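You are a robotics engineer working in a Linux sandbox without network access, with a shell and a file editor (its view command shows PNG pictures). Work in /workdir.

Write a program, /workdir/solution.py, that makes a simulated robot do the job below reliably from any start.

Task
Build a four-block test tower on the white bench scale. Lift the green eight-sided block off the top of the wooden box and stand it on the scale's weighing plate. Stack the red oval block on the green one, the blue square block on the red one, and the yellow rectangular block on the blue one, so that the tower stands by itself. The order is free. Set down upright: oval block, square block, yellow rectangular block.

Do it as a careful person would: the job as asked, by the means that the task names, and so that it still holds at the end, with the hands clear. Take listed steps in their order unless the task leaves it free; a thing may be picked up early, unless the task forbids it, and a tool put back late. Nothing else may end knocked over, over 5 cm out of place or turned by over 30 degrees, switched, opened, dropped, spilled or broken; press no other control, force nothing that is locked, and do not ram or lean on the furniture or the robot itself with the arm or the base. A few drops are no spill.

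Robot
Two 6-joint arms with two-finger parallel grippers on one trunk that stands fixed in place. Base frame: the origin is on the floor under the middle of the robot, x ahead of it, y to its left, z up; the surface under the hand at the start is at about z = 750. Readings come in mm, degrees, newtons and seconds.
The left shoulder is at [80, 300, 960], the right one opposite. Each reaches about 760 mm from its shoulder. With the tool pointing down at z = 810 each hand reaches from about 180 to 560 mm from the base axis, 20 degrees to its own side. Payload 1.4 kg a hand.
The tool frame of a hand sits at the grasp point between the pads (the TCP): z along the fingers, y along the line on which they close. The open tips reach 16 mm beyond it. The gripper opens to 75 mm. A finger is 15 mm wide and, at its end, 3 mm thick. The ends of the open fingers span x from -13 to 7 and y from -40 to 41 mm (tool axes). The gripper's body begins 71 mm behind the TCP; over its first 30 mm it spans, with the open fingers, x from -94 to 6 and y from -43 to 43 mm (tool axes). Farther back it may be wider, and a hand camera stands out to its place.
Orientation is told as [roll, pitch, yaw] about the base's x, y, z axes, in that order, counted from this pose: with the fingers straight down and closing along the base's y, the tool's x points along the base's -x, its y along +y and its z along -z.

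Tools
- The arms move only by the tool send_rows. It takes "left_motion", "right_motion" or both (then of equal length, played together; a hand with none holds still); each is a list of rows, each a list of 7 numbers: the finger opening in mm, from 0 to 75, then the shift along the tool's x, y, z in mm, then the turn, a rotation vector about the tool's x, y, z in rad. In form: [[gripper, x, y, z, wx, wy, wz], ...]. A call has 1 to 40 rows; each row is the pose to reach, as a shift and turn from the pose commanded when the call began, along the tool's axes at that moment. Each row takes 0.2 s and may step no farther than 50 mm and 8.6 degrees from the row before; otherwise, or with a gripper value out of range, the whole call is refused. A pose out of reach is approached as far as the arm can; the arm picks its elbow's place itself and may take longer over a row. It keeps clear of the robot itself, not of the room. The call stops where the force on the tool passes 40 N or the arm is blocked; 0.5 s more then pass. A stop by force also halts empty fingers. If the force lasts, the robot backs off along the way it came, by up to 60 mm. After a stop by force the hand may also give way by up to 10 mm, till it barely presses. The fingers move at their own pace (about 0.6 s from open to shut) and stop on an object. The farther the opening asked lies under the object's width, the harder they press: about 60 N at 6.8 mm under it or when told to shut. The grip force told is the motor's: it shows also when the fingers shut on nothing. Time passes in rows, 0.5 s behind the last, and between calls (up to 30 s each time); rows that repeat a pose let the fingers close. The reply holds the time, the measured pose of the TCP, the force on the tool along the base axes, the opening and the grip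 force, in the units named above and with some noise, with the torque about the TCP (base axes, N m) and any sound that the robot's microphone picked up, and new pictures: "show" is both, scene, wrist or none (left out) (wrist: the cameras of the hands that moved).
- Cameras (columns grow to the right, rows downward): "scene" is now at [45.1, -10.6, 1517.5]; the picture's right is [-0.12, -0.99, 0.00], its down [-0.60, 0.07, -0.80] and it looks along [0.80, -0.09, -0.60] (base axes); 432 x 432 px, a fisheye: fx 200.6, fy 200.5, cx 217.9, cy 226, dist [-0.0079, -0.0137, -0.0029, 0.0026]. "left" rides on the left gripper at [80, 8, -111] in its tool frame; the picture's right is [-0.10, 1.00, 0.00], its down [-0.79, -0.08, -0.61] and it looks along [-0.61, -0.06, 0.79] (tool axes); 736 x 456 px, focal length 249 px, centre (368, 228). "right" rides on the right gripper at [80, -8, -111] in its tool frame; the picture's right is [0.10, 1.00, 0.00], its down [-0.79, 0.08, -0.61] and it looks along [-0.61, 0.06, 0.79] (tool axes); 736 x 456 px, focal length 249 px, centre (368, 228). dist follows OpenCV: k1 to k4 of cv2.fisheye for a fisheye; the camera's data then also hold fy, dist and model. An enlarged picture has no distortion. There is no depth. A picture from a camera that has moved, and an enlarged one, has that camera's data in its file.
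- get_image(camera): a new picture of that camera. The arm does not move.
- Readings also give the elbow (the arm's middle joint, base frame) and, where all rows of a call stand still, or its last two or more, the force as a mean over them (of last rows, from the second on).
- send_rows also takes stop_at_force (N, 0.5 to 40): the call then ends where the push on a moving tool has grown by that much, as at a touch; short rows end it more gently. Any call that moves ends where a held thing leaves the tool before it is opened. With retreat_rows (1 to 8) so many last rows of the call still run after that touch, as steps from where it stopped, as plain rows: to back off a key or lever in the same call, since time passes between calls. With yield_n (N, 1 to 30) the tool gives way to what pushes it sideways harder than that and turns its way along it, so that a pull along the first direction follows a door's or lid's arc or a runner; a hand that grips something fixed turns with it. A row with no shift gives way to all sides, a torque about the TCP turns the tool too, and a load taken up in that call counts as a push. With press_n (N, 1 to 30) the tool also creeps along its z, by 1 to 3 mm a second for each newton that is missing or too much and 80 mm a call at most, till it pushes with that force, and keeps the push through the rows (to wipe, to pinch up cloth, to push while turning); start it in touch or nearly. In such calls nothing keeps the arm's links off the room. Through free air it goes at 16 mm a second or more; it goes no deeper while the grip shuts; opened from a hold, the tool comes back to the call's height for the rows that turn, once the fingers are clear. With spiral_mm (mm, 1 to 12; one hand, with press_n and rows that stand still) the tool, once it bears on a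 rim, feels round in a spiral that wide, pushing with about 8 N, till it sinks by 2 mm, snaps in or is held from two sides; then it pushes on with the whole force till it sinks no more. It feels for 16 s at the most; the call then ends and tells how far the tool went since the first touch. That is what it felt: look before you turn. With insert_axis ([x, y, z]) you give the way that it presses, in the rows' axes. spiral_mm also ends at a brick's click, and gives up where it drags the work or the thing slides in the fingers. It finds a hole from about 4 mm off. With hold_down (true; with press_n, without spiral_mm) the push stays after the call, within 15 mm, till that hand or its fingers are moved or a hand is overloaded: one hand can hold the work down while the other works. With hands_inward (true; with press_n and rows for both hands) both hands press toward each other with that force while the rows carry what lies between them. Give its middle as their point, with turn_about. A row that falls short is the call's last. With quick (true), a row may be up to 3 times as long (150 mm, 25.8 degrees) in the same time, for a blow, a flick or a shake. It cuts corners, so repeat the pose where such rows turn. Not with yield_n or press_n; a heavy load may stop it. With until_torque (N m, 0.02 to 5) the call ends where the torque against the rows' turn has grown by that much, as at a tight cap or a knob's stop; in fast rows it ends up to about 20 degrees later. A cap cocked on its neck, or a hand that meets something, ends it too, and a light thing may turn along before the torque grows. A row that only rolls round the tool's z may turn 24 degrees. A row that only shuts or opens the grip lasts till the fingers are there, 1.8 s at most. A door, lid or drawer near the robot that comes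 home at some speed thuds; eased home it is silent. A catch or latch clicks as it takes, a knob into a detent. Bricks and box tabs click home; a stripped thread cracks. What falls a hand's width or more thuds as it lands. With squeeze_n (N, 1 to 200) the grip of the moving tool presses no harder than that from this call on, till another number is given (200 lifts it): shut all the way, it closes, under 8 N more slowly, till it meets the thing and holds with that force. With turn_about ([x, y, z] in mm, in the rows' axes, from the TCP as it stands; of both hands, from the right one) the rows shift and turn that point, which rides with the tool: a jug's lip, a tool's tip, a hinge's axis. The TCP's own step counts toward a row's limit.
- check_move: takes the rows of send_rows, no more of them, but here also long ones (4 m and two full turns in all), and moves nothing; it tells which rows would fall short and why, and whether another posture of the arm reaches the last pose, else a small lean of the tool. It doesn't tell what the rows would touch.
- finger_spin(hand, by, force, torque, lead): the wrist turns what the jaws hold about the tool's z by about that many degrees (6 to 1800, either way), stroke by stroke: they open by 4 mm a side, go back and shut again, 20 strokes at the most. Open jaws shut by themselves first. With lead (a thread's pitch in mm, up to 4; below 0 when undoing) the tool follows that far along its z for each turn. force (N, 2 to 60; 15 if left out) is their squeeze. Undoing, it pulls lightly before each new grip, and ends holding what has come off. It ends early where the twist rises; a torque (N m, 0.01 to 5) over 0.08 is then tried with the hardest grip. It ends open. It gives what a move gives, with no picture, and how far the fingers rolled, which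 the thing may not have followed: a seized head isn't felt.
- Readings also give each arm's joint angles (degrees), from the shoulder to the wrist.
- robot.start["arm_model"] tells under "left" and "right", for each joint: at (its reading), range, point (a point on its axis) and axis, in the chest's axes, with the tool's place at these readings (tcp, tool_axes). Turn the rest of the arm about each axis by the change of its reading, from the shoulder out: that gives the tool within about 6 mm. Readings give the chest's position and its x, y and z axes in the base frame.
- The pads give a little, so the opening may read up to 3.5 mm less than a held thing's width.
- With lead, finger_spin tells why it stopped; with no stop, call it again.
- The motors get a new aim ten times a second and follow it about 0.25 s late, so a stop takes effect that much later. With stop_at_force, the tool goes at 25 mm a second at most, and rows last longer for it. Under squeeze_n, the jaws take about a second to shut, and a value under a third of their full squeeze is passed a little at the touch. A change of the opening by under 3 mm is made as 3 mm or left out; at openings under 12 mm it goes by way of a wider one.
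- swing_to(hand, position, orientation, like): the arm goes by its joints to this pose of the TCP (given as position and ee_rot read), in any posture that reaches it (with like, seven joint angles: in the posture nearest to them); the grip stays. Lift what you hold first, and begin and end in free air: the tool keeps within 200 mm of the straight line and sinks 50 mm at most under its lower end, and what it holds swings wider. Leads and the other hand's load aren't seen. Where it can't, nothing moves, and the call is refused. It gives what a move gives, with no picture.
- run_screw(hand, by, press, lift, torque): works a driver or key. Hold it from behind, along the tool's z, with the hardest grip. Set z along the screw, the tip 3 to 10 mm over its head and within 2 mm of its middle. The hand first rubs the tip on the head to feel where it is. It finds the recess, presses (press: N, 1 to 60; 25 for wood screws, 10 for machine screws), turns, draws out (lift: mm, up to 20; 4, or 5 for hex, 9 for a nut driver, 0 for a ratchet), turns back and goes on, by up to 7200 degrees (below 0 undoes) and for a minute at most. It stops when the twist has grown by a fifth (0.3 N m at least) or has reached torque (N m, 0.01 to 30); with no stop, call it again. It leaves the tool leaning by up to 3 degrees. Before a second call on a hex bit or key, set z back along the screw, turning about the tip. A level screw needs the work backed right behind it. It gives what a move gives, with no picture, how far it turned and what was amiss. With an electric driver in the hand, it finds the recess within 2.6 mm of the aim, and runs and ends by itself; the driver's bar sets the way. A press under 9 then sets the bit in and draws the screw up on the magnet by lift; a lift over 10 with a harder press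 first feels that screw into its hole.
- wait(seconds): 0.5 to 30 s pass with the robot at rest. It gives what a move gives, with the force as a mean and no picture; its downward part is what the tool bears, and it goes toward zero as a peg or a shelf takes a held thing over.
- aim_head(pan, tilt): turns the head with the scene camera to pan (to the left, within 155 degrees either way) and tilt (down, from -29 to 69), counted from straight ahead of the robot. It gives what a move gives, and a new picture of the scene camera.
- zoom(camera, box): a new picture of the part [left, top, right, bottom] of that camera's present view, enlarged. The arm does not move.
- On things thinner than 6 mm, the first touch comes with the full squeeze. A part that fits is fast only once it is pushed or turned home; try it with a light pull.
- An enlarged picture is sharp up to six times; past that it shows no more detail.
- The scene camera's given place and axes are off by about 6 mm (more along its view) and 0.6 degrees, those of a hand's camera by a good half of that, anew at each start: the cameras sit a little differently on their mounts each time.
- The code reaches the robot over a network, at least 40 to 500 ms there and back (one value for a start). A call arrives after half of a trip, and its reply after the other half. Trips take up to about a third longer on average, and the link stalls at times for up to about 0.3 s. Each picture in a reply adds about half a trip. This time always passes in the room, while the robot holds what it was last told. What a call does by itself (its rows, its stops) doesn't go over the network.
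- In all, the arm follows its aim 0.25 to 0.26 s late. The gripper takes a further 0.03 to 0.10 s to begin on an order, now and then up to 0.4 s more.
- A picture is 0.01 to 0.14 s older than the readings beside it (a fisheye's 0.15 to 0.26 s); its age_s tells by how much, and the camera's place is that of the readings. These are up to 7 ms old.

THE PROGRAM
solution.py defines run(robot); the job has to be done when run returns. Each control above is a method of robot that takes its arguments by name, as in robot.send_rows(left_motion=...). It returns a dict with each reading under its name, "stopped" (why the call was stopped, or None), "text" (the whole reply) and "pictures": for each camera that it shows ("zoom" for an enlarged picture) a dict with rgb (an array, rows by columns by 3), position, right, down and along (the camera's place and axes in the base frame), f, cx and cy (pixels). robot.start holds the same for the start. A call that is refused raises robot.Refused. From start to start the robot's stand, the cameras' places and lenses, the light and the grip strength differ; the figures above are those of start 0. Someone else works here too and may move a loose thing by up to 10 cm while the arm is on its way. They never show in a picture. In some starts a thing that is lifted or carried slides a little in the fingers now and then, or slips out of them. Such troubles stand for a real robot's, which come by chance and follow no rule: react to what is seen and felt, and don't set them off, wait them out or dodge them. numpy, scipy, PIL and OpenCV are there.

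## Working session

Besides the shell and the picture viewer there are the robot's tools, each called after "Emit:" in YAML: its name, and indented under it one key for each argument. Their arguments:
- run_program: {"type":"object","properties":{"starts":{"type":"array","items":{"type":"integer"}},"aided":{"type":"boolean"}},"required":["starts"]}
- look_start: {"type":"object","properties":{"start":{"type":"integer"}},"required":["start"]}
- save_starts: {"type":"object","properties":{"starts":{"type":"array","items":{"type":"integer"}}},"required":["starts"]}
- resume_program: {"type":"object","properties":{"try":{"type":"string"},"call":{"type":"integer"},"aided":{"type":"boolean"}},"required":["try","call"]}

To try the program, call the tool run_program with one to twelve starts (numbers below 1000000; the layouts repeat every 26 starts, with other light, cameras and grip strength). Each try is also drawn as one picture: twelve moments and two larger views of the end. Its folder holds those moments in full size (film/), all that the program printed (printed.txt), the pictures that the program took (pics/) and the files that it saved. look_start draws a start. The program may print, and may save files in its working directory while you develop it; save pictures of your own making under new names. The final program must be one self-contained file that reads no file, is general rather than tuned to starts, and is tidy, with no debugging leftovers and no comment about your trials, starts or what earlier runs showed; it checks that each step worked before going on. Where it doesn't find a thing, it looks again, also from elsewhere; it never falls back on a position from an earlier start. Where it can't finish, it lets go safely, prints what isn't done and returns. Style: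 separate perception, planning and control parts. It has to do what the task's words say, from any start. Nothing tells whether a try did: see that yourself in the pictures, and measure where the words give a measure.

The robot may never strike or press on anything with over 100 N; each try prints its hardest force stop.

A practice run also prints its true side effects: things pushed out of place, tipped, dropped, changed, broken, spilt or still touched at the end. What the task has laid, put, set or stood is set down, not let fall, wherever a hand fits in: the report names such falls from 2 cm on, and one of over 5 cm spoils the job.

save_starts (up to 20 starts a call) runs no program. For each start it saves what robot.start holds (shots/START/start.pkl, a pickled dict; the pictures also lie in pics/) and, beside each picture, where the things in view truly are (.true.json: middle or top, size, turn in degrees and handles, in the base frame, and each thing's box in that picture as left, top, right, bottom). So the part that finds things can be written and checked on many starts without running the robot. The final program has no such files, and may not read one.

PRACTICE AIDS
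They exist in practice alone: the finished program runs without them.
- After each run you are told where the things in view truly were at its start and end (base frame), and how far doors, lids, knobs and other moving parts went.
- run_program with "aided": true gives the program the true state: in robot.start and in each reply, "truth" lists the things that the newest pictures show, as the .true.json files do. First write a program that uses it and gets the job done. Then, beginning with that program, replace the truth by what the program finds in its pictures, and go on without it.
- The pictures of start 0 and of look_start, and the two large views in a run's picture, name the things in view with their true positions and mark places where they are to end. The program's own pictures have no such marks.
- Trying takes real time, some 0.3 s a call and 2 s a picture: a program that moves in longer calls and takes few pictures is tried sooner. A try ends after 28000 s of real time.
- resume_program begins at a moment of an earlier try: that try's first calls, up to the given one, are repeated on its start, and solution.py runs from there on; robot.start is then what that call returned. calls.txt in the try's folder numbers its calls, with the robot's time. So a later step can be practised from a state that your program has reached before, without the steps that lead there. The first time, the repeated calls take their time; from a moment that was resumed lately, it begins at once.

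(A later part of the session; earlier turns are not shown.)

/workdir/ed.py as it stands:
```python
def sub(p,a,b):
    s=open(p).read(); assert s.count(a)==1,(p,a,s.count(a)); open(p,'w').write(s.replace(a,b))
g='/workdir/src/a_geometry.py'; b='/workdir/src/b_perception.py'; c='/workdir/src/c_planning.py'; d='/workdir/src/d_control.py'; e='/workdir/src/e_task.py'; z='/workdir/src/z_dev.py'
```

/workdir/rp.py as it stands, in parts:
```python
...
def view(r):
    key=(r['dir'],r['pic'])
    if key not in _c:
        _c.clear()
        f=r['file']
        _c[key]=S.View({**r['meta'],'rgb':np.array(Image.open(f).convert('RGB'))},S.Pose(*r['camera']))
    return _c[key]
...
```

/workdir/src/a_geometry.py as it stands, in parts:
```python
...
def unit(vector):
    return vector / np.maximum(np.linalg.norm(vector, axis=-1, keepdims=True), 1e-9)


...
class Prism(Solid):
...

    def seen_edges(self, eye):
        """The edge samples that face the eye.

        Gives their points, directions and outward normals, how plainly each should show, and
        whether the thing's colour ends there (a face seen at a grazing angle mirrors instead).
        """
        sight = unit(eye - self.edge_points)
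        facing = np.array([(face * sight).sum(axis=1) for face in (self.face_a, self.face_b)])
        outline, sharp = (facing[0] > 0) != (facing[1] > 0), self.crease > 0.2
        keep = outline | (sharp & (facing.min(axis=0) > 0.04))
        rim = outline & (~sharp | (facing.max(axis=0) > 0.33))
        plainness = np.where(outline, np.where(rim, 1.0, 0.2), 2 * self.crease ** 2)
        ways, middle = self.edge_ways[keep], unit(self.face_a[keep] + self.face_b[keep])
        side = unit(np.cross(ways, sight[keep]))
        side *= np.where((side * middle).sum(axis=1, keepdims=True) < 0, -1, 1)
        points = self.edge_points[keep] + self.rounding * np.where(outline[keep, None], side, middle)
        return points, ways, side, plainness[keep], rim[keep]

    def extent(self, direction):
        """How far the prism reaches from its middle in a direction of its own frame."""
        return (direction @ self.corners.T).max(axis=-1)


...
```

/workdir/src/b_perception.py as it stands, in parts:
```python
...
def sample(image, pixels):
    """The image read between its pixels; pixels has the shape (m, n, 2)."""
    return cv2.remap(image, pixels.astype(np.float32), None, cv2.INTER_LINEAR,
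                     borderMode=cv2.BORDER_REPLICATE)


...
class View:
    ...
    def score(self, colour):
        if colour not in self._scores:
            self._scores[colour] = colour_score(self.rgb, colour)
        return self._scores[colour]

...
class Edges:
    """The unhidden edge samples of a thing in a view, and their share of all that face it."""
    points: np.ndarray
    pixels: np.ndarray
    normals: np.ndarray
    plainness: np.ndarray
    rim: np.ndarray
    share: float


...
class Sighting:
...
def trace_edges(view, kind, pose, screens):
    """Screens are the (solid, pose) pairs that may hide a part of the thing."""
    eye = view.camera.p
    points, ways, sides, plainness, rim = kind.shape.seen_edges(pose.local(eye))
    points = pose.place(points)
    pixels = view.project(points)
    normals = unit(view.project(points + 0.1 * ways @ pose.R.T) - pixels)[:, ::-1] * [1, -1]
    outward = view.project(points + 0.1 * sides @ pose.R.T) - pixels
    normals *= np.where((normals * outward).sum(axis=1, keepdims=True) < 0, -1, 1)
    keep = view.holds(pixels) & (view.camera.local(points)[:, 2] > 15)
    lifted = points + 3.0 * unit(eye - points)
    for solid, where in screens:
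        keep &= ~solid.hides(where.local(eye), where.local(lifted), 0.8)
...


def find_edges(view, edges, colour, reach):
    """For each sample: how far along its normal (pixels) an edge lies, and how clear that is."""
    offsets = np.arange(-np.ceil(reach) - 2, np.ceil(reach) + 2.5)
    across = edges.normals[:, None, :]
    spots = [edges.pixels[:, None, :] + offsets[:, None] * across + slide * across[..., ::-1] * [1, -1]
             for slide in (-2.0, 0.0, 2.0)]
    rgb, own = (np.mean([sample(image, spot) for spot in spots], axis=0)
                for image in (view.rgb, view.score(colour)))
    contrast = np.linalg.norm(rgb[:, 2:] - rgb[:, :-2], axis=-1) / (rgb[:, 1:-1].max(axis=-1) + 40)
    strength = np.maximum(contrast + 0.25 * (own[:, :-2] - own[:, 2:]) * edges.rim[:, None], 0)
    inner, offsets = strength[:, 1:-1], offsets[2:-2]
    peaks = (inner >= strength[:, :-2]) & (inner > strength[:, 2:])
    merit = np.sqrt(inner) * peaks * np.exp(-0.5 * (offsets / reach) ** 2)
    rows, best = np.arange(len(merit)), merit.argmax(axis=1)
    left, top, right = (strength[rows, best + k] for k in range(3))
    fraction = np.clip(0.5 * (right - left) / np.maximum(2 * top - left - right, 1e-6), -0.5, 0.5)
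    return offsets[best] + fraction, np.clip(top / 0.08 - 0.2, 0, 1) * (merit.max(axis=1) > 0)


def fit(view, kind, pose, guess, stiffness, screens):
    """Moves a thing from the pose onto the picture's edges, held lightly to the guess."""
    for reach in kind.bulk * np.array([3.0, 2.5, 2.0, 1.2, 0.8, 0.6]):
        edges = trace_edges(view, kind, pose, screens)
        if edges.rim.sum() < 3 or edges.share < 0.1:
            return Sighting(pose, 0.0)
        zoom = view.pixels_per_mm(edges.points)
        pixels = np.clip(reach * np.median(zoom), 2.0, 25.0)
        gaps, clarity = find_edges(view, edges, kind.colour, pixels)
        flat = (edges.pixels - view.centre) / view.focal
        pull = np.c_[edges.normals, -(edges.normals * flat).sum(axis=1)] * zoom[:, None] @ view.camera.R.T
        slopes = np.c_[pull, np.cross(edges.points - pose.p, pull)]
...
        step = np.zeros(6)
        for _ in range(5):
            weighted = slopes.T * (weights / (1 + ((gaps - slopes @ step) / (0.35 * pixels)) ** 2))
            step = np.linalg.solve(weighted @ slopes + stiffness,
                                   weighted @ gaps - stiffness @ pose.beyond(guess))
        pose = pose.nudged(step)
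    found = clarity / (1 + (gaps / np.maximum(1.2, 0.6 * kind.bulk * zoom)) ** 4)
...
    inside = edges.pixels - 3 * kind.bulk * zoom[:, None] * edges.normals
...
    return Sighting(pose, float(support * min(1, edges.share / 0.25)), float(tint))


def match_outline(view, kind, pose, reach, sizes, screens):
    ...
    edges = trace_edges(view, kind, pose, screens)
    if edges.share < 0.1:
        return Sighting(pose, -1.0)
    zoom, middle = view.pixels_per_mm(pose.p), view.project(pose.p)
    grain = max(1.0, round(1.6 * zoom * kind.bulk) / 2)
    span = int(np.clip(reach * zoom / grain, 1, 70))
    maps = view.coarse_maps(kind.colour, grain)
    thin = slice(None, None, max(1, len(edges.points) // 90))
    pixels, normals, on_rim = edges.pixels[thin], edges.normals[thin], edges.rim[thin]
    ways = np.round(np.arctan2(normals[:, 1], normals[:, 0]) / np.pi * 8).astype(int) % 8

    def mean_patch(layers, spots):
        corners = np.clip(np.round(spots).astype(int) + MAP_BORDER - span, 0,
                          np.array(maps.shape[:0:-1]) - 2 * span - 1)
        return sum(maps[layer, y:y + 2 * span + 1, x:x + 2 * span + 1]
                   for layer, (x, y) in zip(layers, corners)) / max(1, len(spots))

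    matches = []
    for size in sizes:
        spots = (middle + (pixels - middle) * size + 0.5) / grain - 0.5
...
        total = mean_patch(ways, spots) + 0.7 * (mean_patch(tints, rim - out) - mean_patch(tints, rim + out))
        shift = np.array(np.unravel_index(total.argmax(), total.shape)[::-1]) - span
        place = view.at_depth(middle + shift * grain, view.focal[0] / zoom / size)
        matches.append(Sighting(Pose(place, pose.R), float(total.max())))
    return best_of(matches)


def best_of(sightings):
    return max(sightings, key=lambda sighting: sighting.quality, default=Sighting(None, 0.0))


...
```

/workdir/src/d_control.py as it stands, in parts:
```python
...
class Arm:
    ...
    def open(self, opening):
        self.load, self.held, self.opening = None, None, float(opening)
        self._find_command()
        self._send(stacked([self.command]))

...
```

View /workdir/o.png

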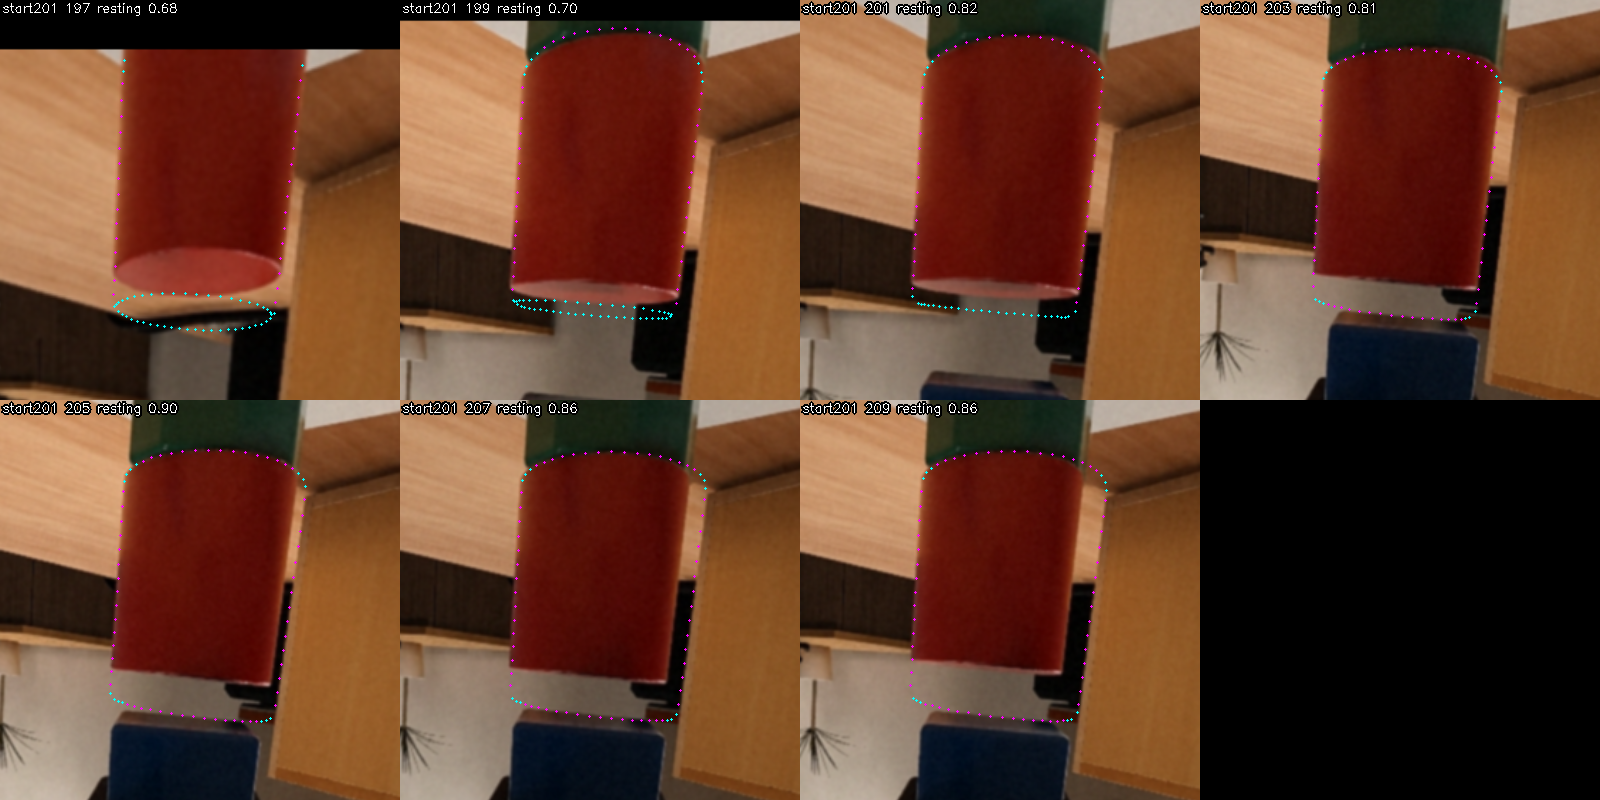

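```bash
cd /workdir && python - <<'E'
from ed import *
s=open(g).read()
i=s.index('    def seen_edges(self, eye):'); j=s.index('    def extent(self, direction):')
s=s[:i]+'''    def seen_edges(self, eye):
        """The edge samples that face the eye: their points, directions and outward normals,
        how plainly each should show, whether the thing's colour lies just inside it (a face
        seen at a grazing angle mirrors instead), and whether it is on the outline.
        """
        sight = unit(eye - self.edge_points)
        facing = np.array([(face * sight).sum(axis=1) for face in (self.face_a, self.face_b)])
        outline, sharp = (facing[0] > 0) != (facing[1] > 0), self.crease > 0.2
        keep = outline | (sharp & (facing.min(axis=0) > 0.04))
        painted = ~sharp | (facing.max(axis=0) > 0.33)
        plainness = np.where(outline, np.where(painted, 1.0, 0.2), 2 * self.crease ** 2)
        ways, middle = self.edge_ways[keep], unit(self.face_a[keep] + self.face_b[keep])
        side = unit(np.cross(ways, sight[keep]))
        side *= np.where((side * middle).sum(axis=1, keepdims=True) < 0, -1, 1)
        points = self.edge_points[keep] + self.rounding * np.where(outline[keep, None], side, middle)
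        return points, ways, side, plainness[keep], painted[keep], outline[keep]

'''+s[j:]
open(g,'w').write(s)
sub(b,'''    rim: np.ndarray
''','''    painted: np.ndarray
    outline: np.ndarray
''')
sub(b,"plainness, rim = kind","plainness, painted, outline = kind")
sub(b,"    return Edges(points[keep], pixels[keep], normals[keep], plainness[keep], rim[keep], float(keep.mean()))","    parts = (points, pixels, normals, plainness, painted, outline)\n    return Edges(*(part[keep] for part in parts), float(keep.mean()))")
sub(b,"* edges.rim[:, None], 0)","* edges.painted[:, None], 0)")
sub(b,"edges.rim.sum() < 3 or edges.share < 0.1","edges.share < 0.1")
sub(b,"tint = sample(view.score(kind.colour), inside[None, edges.rim]).mean()","tint = np.average(sample(view.score(kind.colour), inside[None])[0],\n                      weights=edges.plainness * edges.painted + 1e-6)")
sub(b,"    pixels, normals, on_rim = edges.pixels[thin], edges.normals[thin], edges.rim[thin]\n","    pixels, normals = edges.pixels[thin], edges.normals[thin]\n    painted, rim = edges.painted[thin], (edges.painted & edges.outline)[thin]\n")
sub(b,'''        rim, out, tints = spots[on_rim], 3 * normals[on_rim], np.full(on_rim.sum(), -1)
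        total = mean_patch(ways, spots) + 0.7 * (mean_patch(tints, rim - out) - mean_patch(tints, rim + out))
''','''        inside = mean_patch(itertools.repeat(-1), (spots - 3 * normals)[painted])
        outside = mean_patch(itertools.repeat(-1), (spots + 3 * normals)[rim])
        total = mean_patch(ways, spots) + 0.7 * (inside - outside)
''')
sub(b,"key=lambda sighting: sighting.quality, default","key=lambda sighting: sighting.quality + 0.5 * sighting.tint, default")
sub(z,"e.rim","e.painted")
s=open('rp.py').read().replace('e.rim','e.painted'); open('rp.py','w').write(s)
E
python t12.py 'runs/007_*,runs/008_*' > o1.txt & python t12.py 'runs/009_*,runs/010_*' > o2.txt; wait; cat o1.txt o2.txt
```

```text
('hel', 'blue') 122 q min 0.81 p5 0.90 med 0.98
('hel', 'green') 76 q min 0.84 p5 0.89 med 0.95
('hel', 'red') 105 q min 0.88 p5 0.91 med 0.94
('hel', 'yellow') 97 q min 0.67 p5 0.78 med 0.92
('res', 'blue') 217 q min 0.90 p5 0.93 med 1.00
('res', 'green') 141 q min 0.80 p5 0.86 med 0.94
('res', 'red') 206 q min 0.75 p5 0.83 med 0.92
('res', 'white') 76 q min 0.72 p5 0.82 med 1.00
('res', 'yellow') 86 q min 0.56 p5 0.93 med 0.98
red 51 mean [-1.8 -0.5  0.7 -0.3] sd [1.  0.5 0.6 0.6] max [3.9 2.1 1.9 1.8]
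blue 61 mean [ 2.   0.2 -0.3 -1.8] sd [1.6 1.4 0.9 1.5] max [5.8 4.  1.8 5.5]
yellow 58 mean [-0.4  0.1 -0.  -1.3] sd [2.4 1.1 1.5 2.6] max [6.8 3.1 3.3 9.5]
start10 171 blue [ 5.  -3.6  1.5] | start10 173 blue [ 5.5 -3.3  0.9] | start10 175 blue [ 5.5 -4.   1.5] | start5 197 hel yellow 0.67 | start5 200 yellow [ 5.   2.9 -2.1] | start5 203 yellow [ 6.8  3.  -3.1] | start5 205 yellow [ 5.8  1.5 -2.8] | start7 172 blue [ 4.6 -1.5 -1.6] | start3003 153 blue [ 5.8 -0.5 -0.6] | start3003 165 res yellow 0.56 | start3003 184 yellow [ 7.8  3.7 -2.6] | start3003 187 yellow [ 6.   2.7 -2. ] | start3003 189 yellow [ 6.3  3.1 -3.3] | start3003 192 yellow [ 4.7  2.  -3.1]
135 s
('hel', 'blue') 99 q min 0.57 p5 0.91 med 0.98
('hel', 'green') 31 q min 0.62 p5 0.91 med 0.95
('hel', 'red') 88 q min 0.50 p5 0.87 med 0.94
('hel', 'yellow') 70 q min 0.81 p5 0.84 med 0.92
('res', 'blue') 182 q min 0.23 p5 0.92 med 1.00
('res', 'green') 115 q min 0.85 p5 0.89 med 0.94
('res', 'red') 168 q min 0.71 p5 0.84 med 0.92
('res', 'white') 13 q min 0.86 p5 0.88 med 1.00
('res', 'yellow') 67 q min 0.09 p5 0.94 med 0.98
red 15 mean [-1.4 -0.   0.8  0.3] sd [0.7 0.3 1.1 1.8] max [2.6 0.8 4.5 6.9]
blue 20 mean [ 4.7  4.  -2.1 -2.6] sd [5.7 5.4 2.5 2.4] max [21.  18.6  8.   7.8]
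yellow 16 mean [-0.1 -0.1 -0.5 -0.6] sd [1.  0.6 0.8 1.7] max [2.1 1.5 2.1 4.4]
start200 29 hel green 0.62 | start200 117 res blue 0.25 | start200 150 res blue 0.23 | start201 62 hel red 0.50 | start201 115 res blue 0.42 | start201 167 hel blue 0.57 | start201 199 blue [ 6.6  6.8 -4.1] | start201 201 blue [ 6.9  7.3 -5.1] | start201 203 blue [ 9.5 10.  -5.3] | start201 205 blue [13.5 13.1 -5.8] | start201 207 blue [16.5 13.9 -6.6] | start201 209 blue [21.  18.6 -8. ] | start202 94 hel red 0.58 | start203 112 hel red 0.63 | start204 118 hel blue 0.66 | start204 189 res yellow 0.09
105 s
```

```bash
cd /workdir && cat build.sh && wc -l src/*.py && cat src/a_geometry.py src/b_perception.py
```

```text
#!/bin/bash
cd /workdir
if [ "$1" = final ]; then cat src/[a-y]_*.py > solution.py; else cat src/[a-z]_*.py > solution.py; fi
if [ "$1" = faults ]; then sed "s/__FAULTS__/'$2'.split(',')/" src/zz_faults.py >> solution.py; fi
python -c "import ast;ast.parse(open('solution.py').read())" && wc -l solution.py
  395 src/a_geometry.py
  455 src/b_perception.py
  212 src/c_planning.py
  137 src/d_control.py
  230 src/e_task.py
   99 src/z_dev.py
   50 src/zz_faults.py
 1578 total
"""Builds a four-block tower (green, red, blue, yellow) on the bench scale.

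Parts: geometry, perception, planning, control, and the task that joins them.
Lengths are in mm, angles in radians unless a name says degrees.
"""
import itertools
from dataclasses import dataclass, field

import cv2
import numpy as np
from scipy.spatial import ConvexHull
from scipy.spatial.transform import Rotation

# ======================================================================
# Geometry
# ======================================================================

DEG = np.pi / 180
AHEAD, LEFT, UP = np.eye(3)
FINGERS_DOWN = np.diag([-1.0, 1.0, -1.0])
UPSIDE_DOWN = np.diag([1.0, -1.0, -1.0])
TABLE_Z = 750.0
PLATE_Z = TABLE_Z + 18.0
BLOCK_HEIGHT = 40.0


class Mishap(Exception):
    """A step did not work out; the scene has to be looked at afresh."""


def turn(vector):
    """The rotation matrices of rotation vectors."""
    vector = np.array(vector, float)
    return Rotation.from_rotvec(vector.reshape(-1, 3)).as_matrix().reshape(vector.shape + (3,))


def turn_about(axis, angle):
    return turn(np.multiply.outer(angle, axis))


def turn_vector(matrix):
    return Rotation.from_matrix(matrix).as_rotvec()


def unit(vector):
    return vector / np.maximum(np.linalg.norm(vector, axis=-1, keepdims=True), 1e-9)


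def turn_between(a, b):
    """The shortest rotation that takes direction a to direction b."""
    axis = np.cross(a, b)
    if np.linalg.norm(axis) < 1e-6:
        axis = 1e-6 * unit(np.cross(a, [0.8, 0.36, 0.48]))
    return turn_about(unit(axis), np.arctan2(np.linalg.norm(axis), a @ b))


def level_distance(a, b):
    return np.linalg.norm((a - b)[..., :2], axis=-1)


def leaning(heading, lean):
    """Tool axes with a level closing line and the fingers leaning toward a heading."""
    return turn_about(UP, heading) @ turn_about(-LEFT, lean) @ FINGERS_DOWN


def circle(count):
    return np.arange(count) * 2 * np.pi / count


@dataclass(frozen=True, eq=False)
class Pose:
    """A place and axes, or an array of them."""
    p: np.ndarray = field(default_factory=lambda: np.zeros(3))
    R: np.ndarray = field(default_factory=lambda: np.eye(3))

    def __matmul__(self, other):
        return Pose(self.p + (self.R @ other.p[..., None])[..., 0], self.R @ other.R)

    def __getitem__(self, index):
        return Pose(self.p[index], self.R[index])

    def inverse(self):
        return Pose(-self.R.T @ self.p, self.R.T)

    def place(self, points):
        return points @ np.swapaxes(self.R, -1, -2) + (self.p if self.p.ndim == 1 else self.p[..., None, :])

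    def local(self, points):
        return (points - self.p) @ self.R

    def shifted(self, offset):
        return Pose(self.p + offset, self.R)

    def nudged(self, step):
        """Shifted by step[:3] and turned about its own origin by step[3:]."""
        return Pose(self.p + step[:3], turn(step[3:]) @ self.R)

    def beyond(self, other):
        """The step that nudges the other pose into this one."""
        return np.r_[self.p - other.p, turn_vector(self.R @ other.R.T)]

    def miss(self, other):
        """The distance to another pose, with a degree counted as a millimetre."""
        return np.linalg.norm(self.beyond(other) / [1, 1, 1, DEG, DEG, DEG])

    def backed(self, distance):
        """Drawn back along its own z."""
        return self.shifted(-distance * self.R[..., 2])


def stacked(poses):
    return Pose(np.array([pose.p for pose in poses]), np.array([pose.R for pose in poses]))


class Solid:
    """A convex solid, bounded by planes."""

    def __init__(self, corners):
        self.corners = np.asarray(corners, float)
        self.half = np.abs(self.corners).max(axis=0)
        planes = np.unique(ConvexHull(self.corners).equations.round(5), axis=0)
        self.normals, self.offsets = planes[:, :3], -planes[:, 3]

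    def hides(self, eye, points, margin):
        """Which points the solid, grown by the margin, covers as seen from the eye."""
        slope = (points - eye) @ self.normals.T
        room = self.offsets + margin - self.normals @ eye
        reach = room / np.where(np.abs(slope) < 1e-9, 1e-9, slope)
        enter = np.where(slope <= -1e-9, reach, 0.0).max(axis=1)
        leave = np.where(slope <= -1e-9, 1.0, reach).min(axis=1)
        return enter < np.minimum(leave, 1.0)


class Prism(Solid):
    """A prism along z with rounded edges, and sample points along those edges."""

    def __init__(self, outline, height, rounding, spacing):
        super().__init__([[x, y, z] for x, y in outline for z in (-height / 2, height / 2)])
        self.rounding = rounding
        along = unit(np.roll(outline, -1, axis=0) - outline)
        out = np.c_[along[:, 1], -along[:, 0], np.zeros(len(outline))]
        before = np.roll(out, 1, axis=0)
        mitre = (out + before) / (1 + (out * before).sum(axis=1, keepdims=True))
        core = np.c_[outline, np.zeros(len(outline))] - rounding * mitre
        rise = UP * (height / 2 - rounding)
        edges = []
        for k, corner in enumerate(core):
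            following = core[(k + 1) % len(core)]
            edges += [(corner + rise, following + rise, out[k], UP),
                      (corner - rise, following - rise, out[k], -UP),
                      (corner - rise, corner + rise, out[k], before[k])]
        samples = []
        for start, end, face_a, face_b in edges:
            count = max(1, round(np.linalg.norm(end - start) / spacing))
            samples += [(start + (end - start) * (k + 0.5) / count, unit(end - start), face_a, face_b)
                        for k in range(count)]
        self.edge_points, self.edge_ways, self.face_a, self.face_b = map(np.array, zip(*samples))
        self.crease = 1 - (self.face_a * self.face_b).sum(axis=1)

    def seen_edges(self, eye):
        """The edge samples that face the eye: their points, directions and outward normals,
        how plainly each should show, whether the thing's colour lies just inside it (a face
        seen at a grazing angle mirrors instead), and whether it is on the outline.
        """
        sight = unit(eye - self.edge_points)
        facing = np.array([(face * sight).sum(axis=1) for face in (self.face_a, self.face_b)])
        outline, sharp = (facing[0] > 0) != (facing[1] > 0), self.crease > 0.2
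        keep = outline | (sharp & (facing.min(axis=0) > 0.04))
        painted = ~sharp | (facing.max(axis=0) > 0.33)
        plainness = np.where(outline, np.where(painted, 1.0, 0.2), 2 * self.crease ** 2)
        ways, middle = self.edge_ways[keep], unit(self.face_a[keep] + self.face_b[keep])
        side = unit(np.cross(ways, sight[keep]))
        side *= np.where((side * middle).sum(axis=1, keepdims=True) < 0, -1, 1)
        points = self.edge_points[keep] + self.rounding * np.where(outline[keep, None], side, middle)
        return points, ways, side, plainness[keep], painted[keep], outline[keep]

    def extent(self, direction):
        """How far the prism reaches from its middle in a direction of its own frame."""
        return (direction @ self.corners.T).max(axis=-1)


def rectangle(length, width):
    return np.array([[1, -1], [1, 1], [-1, 1], [-1, -1]]) * [length / 2, width / 2]


def ellipse(length, width, corners):
    angles = circle(corners) + np.pi / corners
    return np.c_[length * np.cos(angles), width * np.sin(angles)] / (2 * np.cos(np.pi / corners))


def rounded_rectangle(length, width, radius):
    return np.array([centre + radius * np.array([np.cos(angle), np.sin(angle)])
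                     for k, centre in enumerate(rectangle(length - 2 * radius, width - 2 * radius))
                     for angle in (k - 1 + np.linspace(0, 1, 5)) * np.pi / 2])


@dataclass(frozen=True, eq=False)
class Kind:
    """A sort of thing.

    folds: how many times it looks the same in a full turn about its axis.
    flats: the bearings, in its own frame, of the sides that it can lie on and is best held by.
    """
    name: str
    shape: Prism
    colour: str
    folds: int
    flats: tuple = ()

    @property
    def bulk(self):
        """How much more coarsely than a block it is looked at."""
        return 1.0 if self.flats else 3.5

    def attitudes(self):
        """Its different ways to rest: upright first, then on each sort of side."""
        sides = self.flats[:len(self.flats) // self.folds]
        return [np.eye(3)] + [turn_between(turn_about(UP, angle) @ AHEAD, -UP) for angle in sides]

    def resting_faces(self):
        return np.array([-UP, UP] + [turn_about(UP, angle) @ AHEAD for angle in self.flats])

    def settled(self, R):
        """The orientation in which it would come to rest from this one."""
        faces = self.resting_faces() @ R.T
        return turn_between(faces[faces[:, 2].argmin()], -UP) @ R

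    def nearest_twin(self, pose, other):
        """Of the poses that look the same as this one, the nearest to the other."""
        twins = pose.R @ turn_about(UP, circle(self.folds))
        return Pose(pose.p, twins[(twins * other.R).sum(axis=(1, 2)).argmax()])

    def squared(self, held):
        """Its pose in the tool's frame once the fingers have centred and aligned it."""
        faces = self.resting_faces() @ held.R.T
        face = faces[np.abs(faces[:, 1]).argmax()]
        aligned = abs(face[1]) > np.cos(20 * DEG)
        return Pose(held.p * [1, 0, 1], turn_between(face, np.sign(face[1]) * LEFT) @ held.R if aligned else held.R)

    def resting(self, place, floor, R):
        return Pose(np.array([place[0], place[1], floor + self.shape.extent(-R[2])]), R)

    def width(self, direction):
        return 2 * self.shape.extent(direction)

    def foot_z(self, pose):
        return pose.p[2] - self.shape.extent(-pose.R[2])

    def top_z(self, pose):
        return pose.p[2] + self.shape.extent(pose.R[2])

    def covers(self, pose, point, margin=0.0):
        """Whether a point lies over the upright thing, seen from above."""
        return (np.abs(pose.local(point)[..., :2]) < self.shape.half[:2] + margin).all(axis=-1)


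def _block(name, outline, rounding, colour, folds, flats):
    return Kind(name, Prism(outline, BLOCK_HEIGHT, rounding, 2.5), colour, folds, tuple(flats))


GREEN = _block("green eight-sided block", ellipse(32.7, 32.7, 8), 1.6, "green", 8, circle(8))
RED = _block("red oval block", ellipse(45, 31, 48), 1.45, "red", 2, circle(2) + np.pi / 2)
BLUE = _block("blue square block", rectangle(28, 28), 1.6, "blue", 4, circle(4))
YELLOW = _block("yellow rectangular block", rectangle(38, 24), 1.7, "yellow", 2, circle(4))
SCALE = Kind("bench scale", Prism(rounded_rectangle(220, 170, 18), 5, 1.5, 6.0), "white", 2)
BOX = Kind("wooden box", Prism(rectangle(140, 142), 143, 0.5, 8.0), "wood", 4)
BLOCKS = (GREEN, RED, BLUE, YELLOW)
PLATE_MIDDLE = np.array([18.0, 0.0, 0.0])


def is_upright(pose):
    return abs(pose.R[2, 2]) > np.cos(8 * DEG)


@dataclass
class Scene:
    """What is known of the bench. The scale's x axis points away from the robot."""
    scale: Pose = None
    box: Pose = None
    blocks: dict = field(default_factory=dict)
    bare_spots: np.ndarray = None
    front_edge: float = 0.0

    def things(self, without=None):
        known = [(SCALE, self.scale), (BOX, self.box), *self.blocks.items()]
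        return [(kind, pose) for kind, pose in known if pose is not None and kind is not without]

    def block_on(self, kind):
        """The block that rests on this one, if any."""
        pose = self.blocks[kind]
        return next((other for other, above in self.blocks.items()
                     if abs(other.foot_z(above) - kind.top_z(pose)) < 3
                     and level_distance(above.p, pose.p) < 25), None)

    def tower(self):
        """The blocks that stand as they should, from the plate up."""
        built = []
        for kind in BLOCKS:
            pose, seat = self.blocks.get(kind), self.seat(len(built))
            if pose is None or not is_upright(pose) or abs(kind.foot_z(pose) - seat[2]) > 3:
                break
            allowed = (6.0 if built else 35.0) + (5.0 if self.block_on(kind) else 0.0)
            if level_distance(pose.p, seat) > allowed:
                break
            built.append(kind)
        return built

    def seat(self, level):
        """The point on which the block of this level is to stand, offsetting any lean of the tower."""
        below = [self.blocks[kind].p for kind in BLOCKS[:level]] or [self.scale.place(PLATE_MIDDLE)]
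        x, y, _ = below[-1] + np.clip(np.mean(below, axis=0) - below[-1], -1.5, 1.5)
        return np.array([x, y, PLATE_Z + level * BLOCK_HEIGHT])


# ----------------------------------------------------------------------
# The hand and the arm
# ----------------------------------------------------------------------

FULL_OPENING = 75.0
FINGERTIPS = np.array([[7.0, 0.0, 16.0], [-10.0, 0.0, 16.0]])


def opening_for(width):
    return np.minimum(FULL_OPENING, width + 30)


def finger_section(z):
    """A finger's span along the tool's x, and its thickness, at this z."""
    back = FINGERTIPS[0, 2] - z
    return FINGERTIPS[0, 0], FINGERTIPS[1, 0] - 0.9 * back, 3.0 + 0.26 * back


def finger_solids(opening):
    return [Solid([[x, side * (opening / 2 + y), z] for z in (16.0, -65.0)
                   for near, far, thickness in [finger_section(z)] for x in (near, far) for y in (0, thickness)])
            for side in (-1, 1)]


class Chain:
    """Kinematics of one arm: a turning base, three parallel joints and a two-joint wrist."""

    def __init__(self, start, side):
        model = start["arm_model"][side]
        chest = Pose(np.array(start["chest position"], float), np.array(start["chest axes"], float).T)
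        used = [k for k, axis in enumerate(model["axis"]) if np.any(axis)]
        self.home, self.limits = np.radians(model["at"])[used], np.radians(model["range"])[used]
        points = chest.place(np.array(model["point"], float)[used])
        self.axes = unit(np.array(model["axis"], float)[used] @ chest.R.T)
        tool_axes = Rotation.from_matrix(np.array(model["tool_axes"], float).T).as_matrix()
        self.tool = chest @ Pose(np.array(model["tcp"], float), tool_axes)
        wrist = points[5] + self.axes[5] * ((points[4] - points[5]) @ self.axes[5])
        self.base, self.sense = points[0], np.sign(self.axes[0, 2])
        self.ahead = unit(np.cross(self.axes[1], UP))
        plane = (np.vstack([points[1:4], wrist]) - self.base) @ np.array([self.ahead, UP]).T
        links = np.diff(plane, axis=0)
< truncated lines 370-587 >
...inness, painted, outline = kind.shape.seen_edges(pose.local(eye))
    points = pose.place(points)
    pixels = view.project(points)
    normals = unit(view.project(points + 0.1 * ways @ pose.R.T) - pixels)[:, ::-1] * [1, -1]
    outward = view.project(points + 0.1 * sides @ pose.R.T) - pixels
    normals *= np.where((normals * outward).sum(axis=1, keepdims=True) < 0, -1, 1)
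    keep = view.holds(pixels) & (view.camera.local(points)[:, 2] > 15)
    lifted = points + 3.0 * unit(eye - points)
    for solid, where in screens:
        keep &= ~solid.hides(where.local(eye), where.local(lifted), 0.8)
    parts = (points, pixels, normals, plainness, painted, outline)
    return Edges(*(part[keep] for part in parts), float(keep.mean()))


def find_edges(view, edges, colour, reach):
    """For each sample: how far along its normal (pixels) an edge lies, and how clear that is."""
    offsets = np.arange(-np.ceil(reach) - 2, np.ceil(reach) + 2.5)
    across = edges.normals[:, None, :]
    spots = [edges.pixels[:, None, :] + offsets[:, None] * across + slide * across[..., ::-1] * [1, -1]
             for slide in (-2.0, 0.0, 2.0)]
    rgb, own = (np.mean([sample(image, spot) for spot in spots], axis=0)
                for image in (view.rgb, view.score(colour)))
    contrast = np.linalg.norm(rgb[:, 2:] - rgb[:, :-2], axis=-1) / (rgb[:, 1:-1].max(axis=-1) + 40)
    strength = np.maximum(contrast + 0.25 * (own[:, :-2] - own[:, 2:]) * edges.painted[:, None], 0)
    inner, offsets = strength[:, 1:-1], offsets[2:-2]
    peaks = (inner >= strength[:, :-2]) & (inner > strength[:, 2:])
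    merit = np.sqrt(inner) * peaks * np.exp(-0.5 * (offsets / reach) ** 2)
    rows, best = np.arange(len(merit)), merit.argmax(axis=1)
    left, top, right = (strength[rows, best + k] for k in range(3))
    fraction = np.clip(0.5 * (right - left) / np.maximum(2 * top - left - right, 1e-6), -0.5, 0.5)
    return offsets[best] + fraction, np.clip(top / 0.08 - 0.2, 0, 1) * (merit.max(axis=1) > 0)


def fit(view, kind, pose, guess, stiffness, screens):
    """Moves a thing from the pose onto the picture's edges, held lightly to the guess."""
    for reach in kind.bulk * np.array([3.0, 2.5, 2.0, 1.2, 0.8, 0.6]):
        edges = trace_edges(view, kind, pose, screens)
        if edges.share < 0.1:
            return Sighting(pose, 0.0)
        zoom = view.pixels_per_mm(edges.points)
        pixels = np.clip(reach * np.median(zoom), 2.0, 25.0)
        gaps, clarity = find_edges(view, edges, kind.colour, pixels)
        flat = (edges.pixels - view.centre) / view.focal
        pull = np.c_[edges.normals, -(edges.normals * flat).sum(axis=1)] * zoom[:, None] @ view.camera.R.T
        slopes = np.c_[pull, np.cross(edges.points - pose.p, pull)]
        weights = clarity * np.clip(edges.plainness, 0.2, 1) / ((0.7 * zoom) ** 2 + 1.2 ** 2)
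        step = np.zeros(6)
        for _ in range(5):
            weighted = slopes.T * (weights / (1 + ((gaps - slopes @ step) / (0.35 * pixels)) ** 2))
            step = np.linalg.solve(weighted @ slopes + stiffness,
                                   weighted @ gaps - stiffness @ pose.beyond(guess))
        pose = pose.nudged(step)
    found = clarity / (1 + (gaps / np.maximum(1.2, 0.6 * kind.bulk * zoom)) ** 4)
    support = np.average(found, weights=edges.plainness)
    inside = edges.pixels - 3 * kind.bulk * zoom[:, None] * edges.normals
    tint = np.average(sample(view.score(kind.colour), inside[None])[0],
                      weights=edges.plainness * edges.painted + 1e-6)
    return Sighting(pose, float(support * min(1, edges.share / 0.25)), float(tint))


def match_outline(view, kind, pose, reach, sizes, screens):
    """Slides a thing's picture over the view, within reach (mm) and at several sizes.

    Gives the best score and the pose that goes with it.
    """
    edges = trace_edges(view, kind, pose, screens)
    if edges.share < 0.1:
        return Sighting(pose, -1.0)
    zoom, middle = view.pixels_per_mm(pose.p), view.project(pose.p)
    grain = max(1.0, round(1.6 * zoom * kind.bulk) / 2)
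    span = int(np.clip(reach * zoom / grain, 1, 70))
    maps = view.coarse_maps(kind.colour, grain)
    thin = slice(None, None, max(1, len(edges.points) // 90))
    pixels, normals = edges.pixels[thin], edges.normals[thin]
    painted, rim = edges.painted[thin], (edges.painted & edges.outline)[thin]
    ways = np.round(np.arctan2(normals[:, 1], normals[:, 0]) / np.pi * 8).astype(int) % 8

    def mean_patch(layers, spots):
        corners = np.clip(np.round(spots).astype(int) + MAP_BORDER - span, 0,
                          np.array(maps.shape[:0:-1]) - 2 * span - 1)
        return sum(maps[layer, y:y + 2 * span + 1, x:x + 2 * span + 1]
                   for layer, (x, y) in zip(layers, corners)) / max(1, len(spots))

    matches = []
    for size in sizes:
        spots = (middle + (pixels - middle) * size + 0.5) / grain - 0.5
        inside = mean_patch(itertools.repeat(-1), (spots - 3 * normals)[painted])
        outside = mean_patch(itertools.repeat(-1), (spots + 3 * normals)[rim])
        total = mean_patch(ways, spots) + 0.7 * (inside - outside)
        shift = np.array(np.unravel_index(total.argmax(), total.shape)[::-1]) - span
        place = view.at_depth(middle + shift * grain, view.focal[0] / zoom / size)
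        matches.append(Sighting(Pose(place, pose.R), float(total.max())))
    return best_of(matches)


def best_of(sightings):
    return max(sightings, key=lambda sighting: sighting.quality + 0.5 * sighting.tint, default=Sighting(None, 0.0))


def search(view, kind, guesses, reach, stiffness, screens=(), sizes=(1.0,)):
    """The best sighting of a thing within reach of any of the guessed poses."""
    matches = [(match_outline(view, kind, guess, reach, sizes, screens), guess) for guess in guesses]
    matches.sort(key=lambda pair: -pair[0].quality)
    starts = [(match.pose, guess) for match, guess in matches[:3]] + [(guess, guess) for guess in guesses[:1]]
    return best_of(fit(view, kind, start, guess, stiffness, screens) for start, guess in starts)


# ----------------------------------------------------------------------
# Surveying the bench
# ----------------------------------------------------------------------

SURVEY_FIRMNESS = firmness([60, 60, 8], [2, 2, 20])


def all_yaws(kind, attitude):
    period = 2 * np.pi / (kind.folds if attitude[2, 2] > 0.5 else 2)
    return turn_about(UP, np.arange(0, period - DEG, 15 * DEG)) @ attitude


def put_to_rest(view, kind, pose, floor):
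    """The seen pose, moved along the line of sight until it rests on the floor."""
    R = kind.settled(pose.R)
    return Pose(view.at_height(pose.p, floor + kind.shape.extent(-R[2])), R)


def screens_over(things, floor):
    return [(kind.shape, pose) for kind, pose in things if kind.top_z(pose) > floor + 5]


def find_furnishing(view, kind, last_seen, screens):
    """The pose of the scale or the box: near where it was last seen, or anywhere on the bench."""
    floor = PLATE_Z - 2 * kind.shape.half[2] if kind is SCALE else TABLE_Z
    seen = search(view, kind, [last_seen] if last_seen else [], 20, SURVEY_FIRMNESS, screens)
    if seen.quality < 1.2 * CONVINCING:
        guesses = [kind.resting((x, y), floor, R) for x in range(400, 900, 100) for y in range(-600, 700, 100)
                   for R in all_yaws(kind, np.eye(3))]
        guesses = [guess for guess in guesses if view.holds(view.project(guess.p), 50)]
        seen = best_of([seen, search(view, kind, guesses, 55, SURVEY_FIRMNESS, screens)])
    if not seen.convinces():
        return None
    pose = put_to_rest(view, kind, seen.pose, floor)
    return pose if pose.R[0, 0] > 0 else Pose(pose.p, turn_about(UP, np.pi) @ pose.R)


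def colour_peaks(view, kind):
    """Points whose lines of sight meet a block-sized patch of the block's colour, clearest first."""
    middle = view.at_height(view.at_depth(view.size / 2, 100), TABLE_Z)
    size = 30 * view.pixels_per_mm(middle)
    score = view.score(kind.colour)
    merit = cv2.GaussianBlur(score, (0, 0), 0.3 * size) - cv2.GaussianBlur(score, (0, 0), 1.2 * size)
    peaks = (merit >= cv2.dilate(merit, np.ones((int(2 * size) | 1,) * 2))) & (merit > 0.06)
    pixels = np.argwhere(peaks)[np.argsort(-merit[peaks])[:4], ::-1]
    return [view.at_depth(pixel, 100) for pixel in pixels]


def find_tower(eye, overview, scene):
    """The poses of the blocks that stand on the scale one on another in their order."""
    for height in range(len(BLOCKS), 0, -1):
        for peak in colour_peaks(overview, BLOCKS[height - 1])[:2]:
            place = overview.at_height(peak, PLATE_Z + (height - 0.5) * BLOCK_HEIGHT)
            if height == 1 or not SCALE.covers(scene.scale, place):
                continue
            view, found = eye.close_up(place - UP * height * BLOCK_HEIGHT / 2, 130), {}
            for level, kind in reversed(list(enumerate(BLOCKS[:height]))):
                floor = PLATE_Z + level * BLOCK_HEIGHT
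                guesses = [kind.resting(place, floor, R) for R in all_yaws(kind, np.eye(3))]
                seen = search(view, kind, guesses, 15, SURVEY_FIRMNESS,
                              eye.blinds + screens_over(found.items(), floor))
                if not seen.convinces():
                    break
                found[kind] = put_to_rest(view, kind, seen.pose, floor)
                place = found[kind].p
            else:
                return found
    return {}


def find_block(eye, overview, kind, scene, last_seen):
    """The pose of a block that stands or lies on the table or on any known thing.

    Where two ways to rest look alike, it is taken to rest as it was last seen, else upright.
    """
    things = scene.things(without=kind)
    for peak in colour_peaks(overview, kind):
        floors = [other.top_z(pose) for other, pose in things
                  if other.covers(pose, overview.at_height(peak, other.top_z(pose) + 17))]
        on_table = overview.at_height(peak, TABLE_Z + 17)
        if not any(other.covers(pose, on_table) for other, pose in things):
            floors.append(TABLE_Z)
        view, sightings = eye.close_up(on_table, 90), []
        for floor in floors:
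            for attitude in kind.attitudes():
                place = view.at_height(peak, floor + kind.shape.extent(-attitude[2]))
                guesses = [Pose(place, R) for R in all_yaws(kind, attitude)]
                seen = search(view, kind, guesses, 20, SURVEY_FIRMNESS,
                              eye.blinds + screens_over(things, floor))
                if seen.convinces():
                    pose = put_to_rest(view, kind, seen.pose, floor)
                    unmoved = last_seen is not None and np.linalg.norm(pose.p - last_seen.p) < 25
                    usual = is_upright(pose) == (is_upright(last_seen) if unmoved else True)
                    sightings.append(Sighting(pose, seen.quality + 0.1 * usual))
        if sightings:
            return right_way_up(best_of(sightings).pose, last_seen)
    return None


def right_way_up(pose, last_seen):
    """A lying block's top is the same end as before, or else the end toward the robot."""
    top = 2 * UP - 0.1 * AHEAD + (last_seen.R[:, 2] if last_seen else 0)
    return pose if pose.R[:, 2] @ top > 0 else Pose(pose.p, pose.R @ UPSIDE_DOWN)


def map_bare_table(view, scene):
    """Rows of x, y and the bare room around that spot, handiest first; and the table's front edge."""
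    cell = 5
    x, y = np.meshgrid(np.arange(200, 700, cell), np.arange(-400, 400, cell), indexing="ij")
    points = np.dstack([x, y, np.full(x.shape, TABLE_Z)])
    pixels = view.project(points)
    rgb = sample(view.rgb, pixels)
    light = rgb[..., 0] > 0.45 * np.median(rgb[..., 0])
    front_edge = np.median(x[light.argmax(axis=0), 0])
    roughness = np.linalg.norm(np.gradient(rgb, axis=(0, 1)), axis=(0, 3)) / (rgb.max(axis=-1) + 40)
    bare = view.holds(pixels) & light & (roughness < 0.13)
    for kind, pose in scene.things():
        hidden = kind.shape.hides(pose.local(view.camera.p), pose.local(points.reshape(-1, 3)), 3.0)
        bare &= ~hidden.reshape(bare.shape)
    room = cell * cv2.distanceTransform(np.pad(bare, 1).astype(np.uint8), cv2.DIST_L2, 5)[1:-1, 1:-1]
    spots = np.dstack([x, y, room])[::4, ::5].reshape(-1, 3)
    spots = spots[spots[:, 2] >= 45]
    return spots[np.argsort(np.hypot(spots[:, 0], 0.7 * spots[:, 1]) - 2 * np.minimum(spots[:, 2], 70))], front_edge


def survey(eye, overview, scene, last, held):
    """Adds to the scene what is still missing from it and can be seen by this eye."""
    screens = eye.blinds + screens_over(last.blocks.items(), PLATE_Z)
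    scene.box = scene.box or find_furnishing(overview, BOX, last.box, screens) or last.box
    scene.scale = scene.scale or find_furnishing(overview, SCALE, last.scale, screens) or last.scale
    if scene.box is None or scene.scale is None:
        return
    if len(scene.tower()) < 2:
        scene.blocks.update(find_tower(eye, overview, scene))
    for kind in BLOCKS:
        if kind is not held and kind not in scene.blocks:
            pose = find_block(eye, overview, kind, scene, last.blocks.get(kind))
            if pose is not None:
                scene.blocks[kind] = pose
    if scene.bare_spots is None:
        scene.bare_spots, scene.front_edge = map_bare_table(overview, scene)


# ----------------------------------------------------------------------
# Close looks from a hand
# ----------------------------------------------------------------------

def sight_resting(view, kind, expected, screens, first):
    """Where a hand's camera sees a resting thing. The first look allows for more error."""
    if first:
        turns = [0.0] if kind is SCALE else np.array([0, -15, 15, -30, 30]) * DEG
        guesses = [Pose(expected.p, turn_about(UP, angle) @ expected.R) for angle in turns]
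        seen = search(view, kind, guesses, 35, firmness([30, 30, 25], [3, 3, 15]), screens,
                      sizes=np.linspace(0.85, 1.15, 7))
    else:
        seen = search(view, kind, [expected], 9, firmness([3, 3, 3], [1, 1, 3]), screens,
                      sizes=(0.97, 1.0, 1.03))
    if seen.quality < CONVINCING:
        raise Mishap(f"the {kind.name} is not where it was expected")
    return kind.nearest_twin(seen.pose, expected)


def sight_held(view, kind, hand, expected, screens):
    """The pose of a held block in the tool's frame, or None; it may have slid or swivelled."""
    for swivels, reach, doubt in (([0], 6, 3), ([0, -15, 15, -30, 30, -45, 45], 20, 12)):
        guesses = [hand @ Pose(expected.p, turn_about(LEFT, angle * DEG) @ expected.R) for angle in swivels]
        seen = search(view, kind, guesses, reach, firmness([doubt, 2, doubt], [1, doubt, 1.5], hand.R),
                      screens, sizes=1 + np.linspace(-1, 1, 5) * reach / 150)
        if seen.quality > 1.2 * CONVINCING:
            break
    return hand.inverse() @ seen.pose if seen.quality > CONVINCING else None
```

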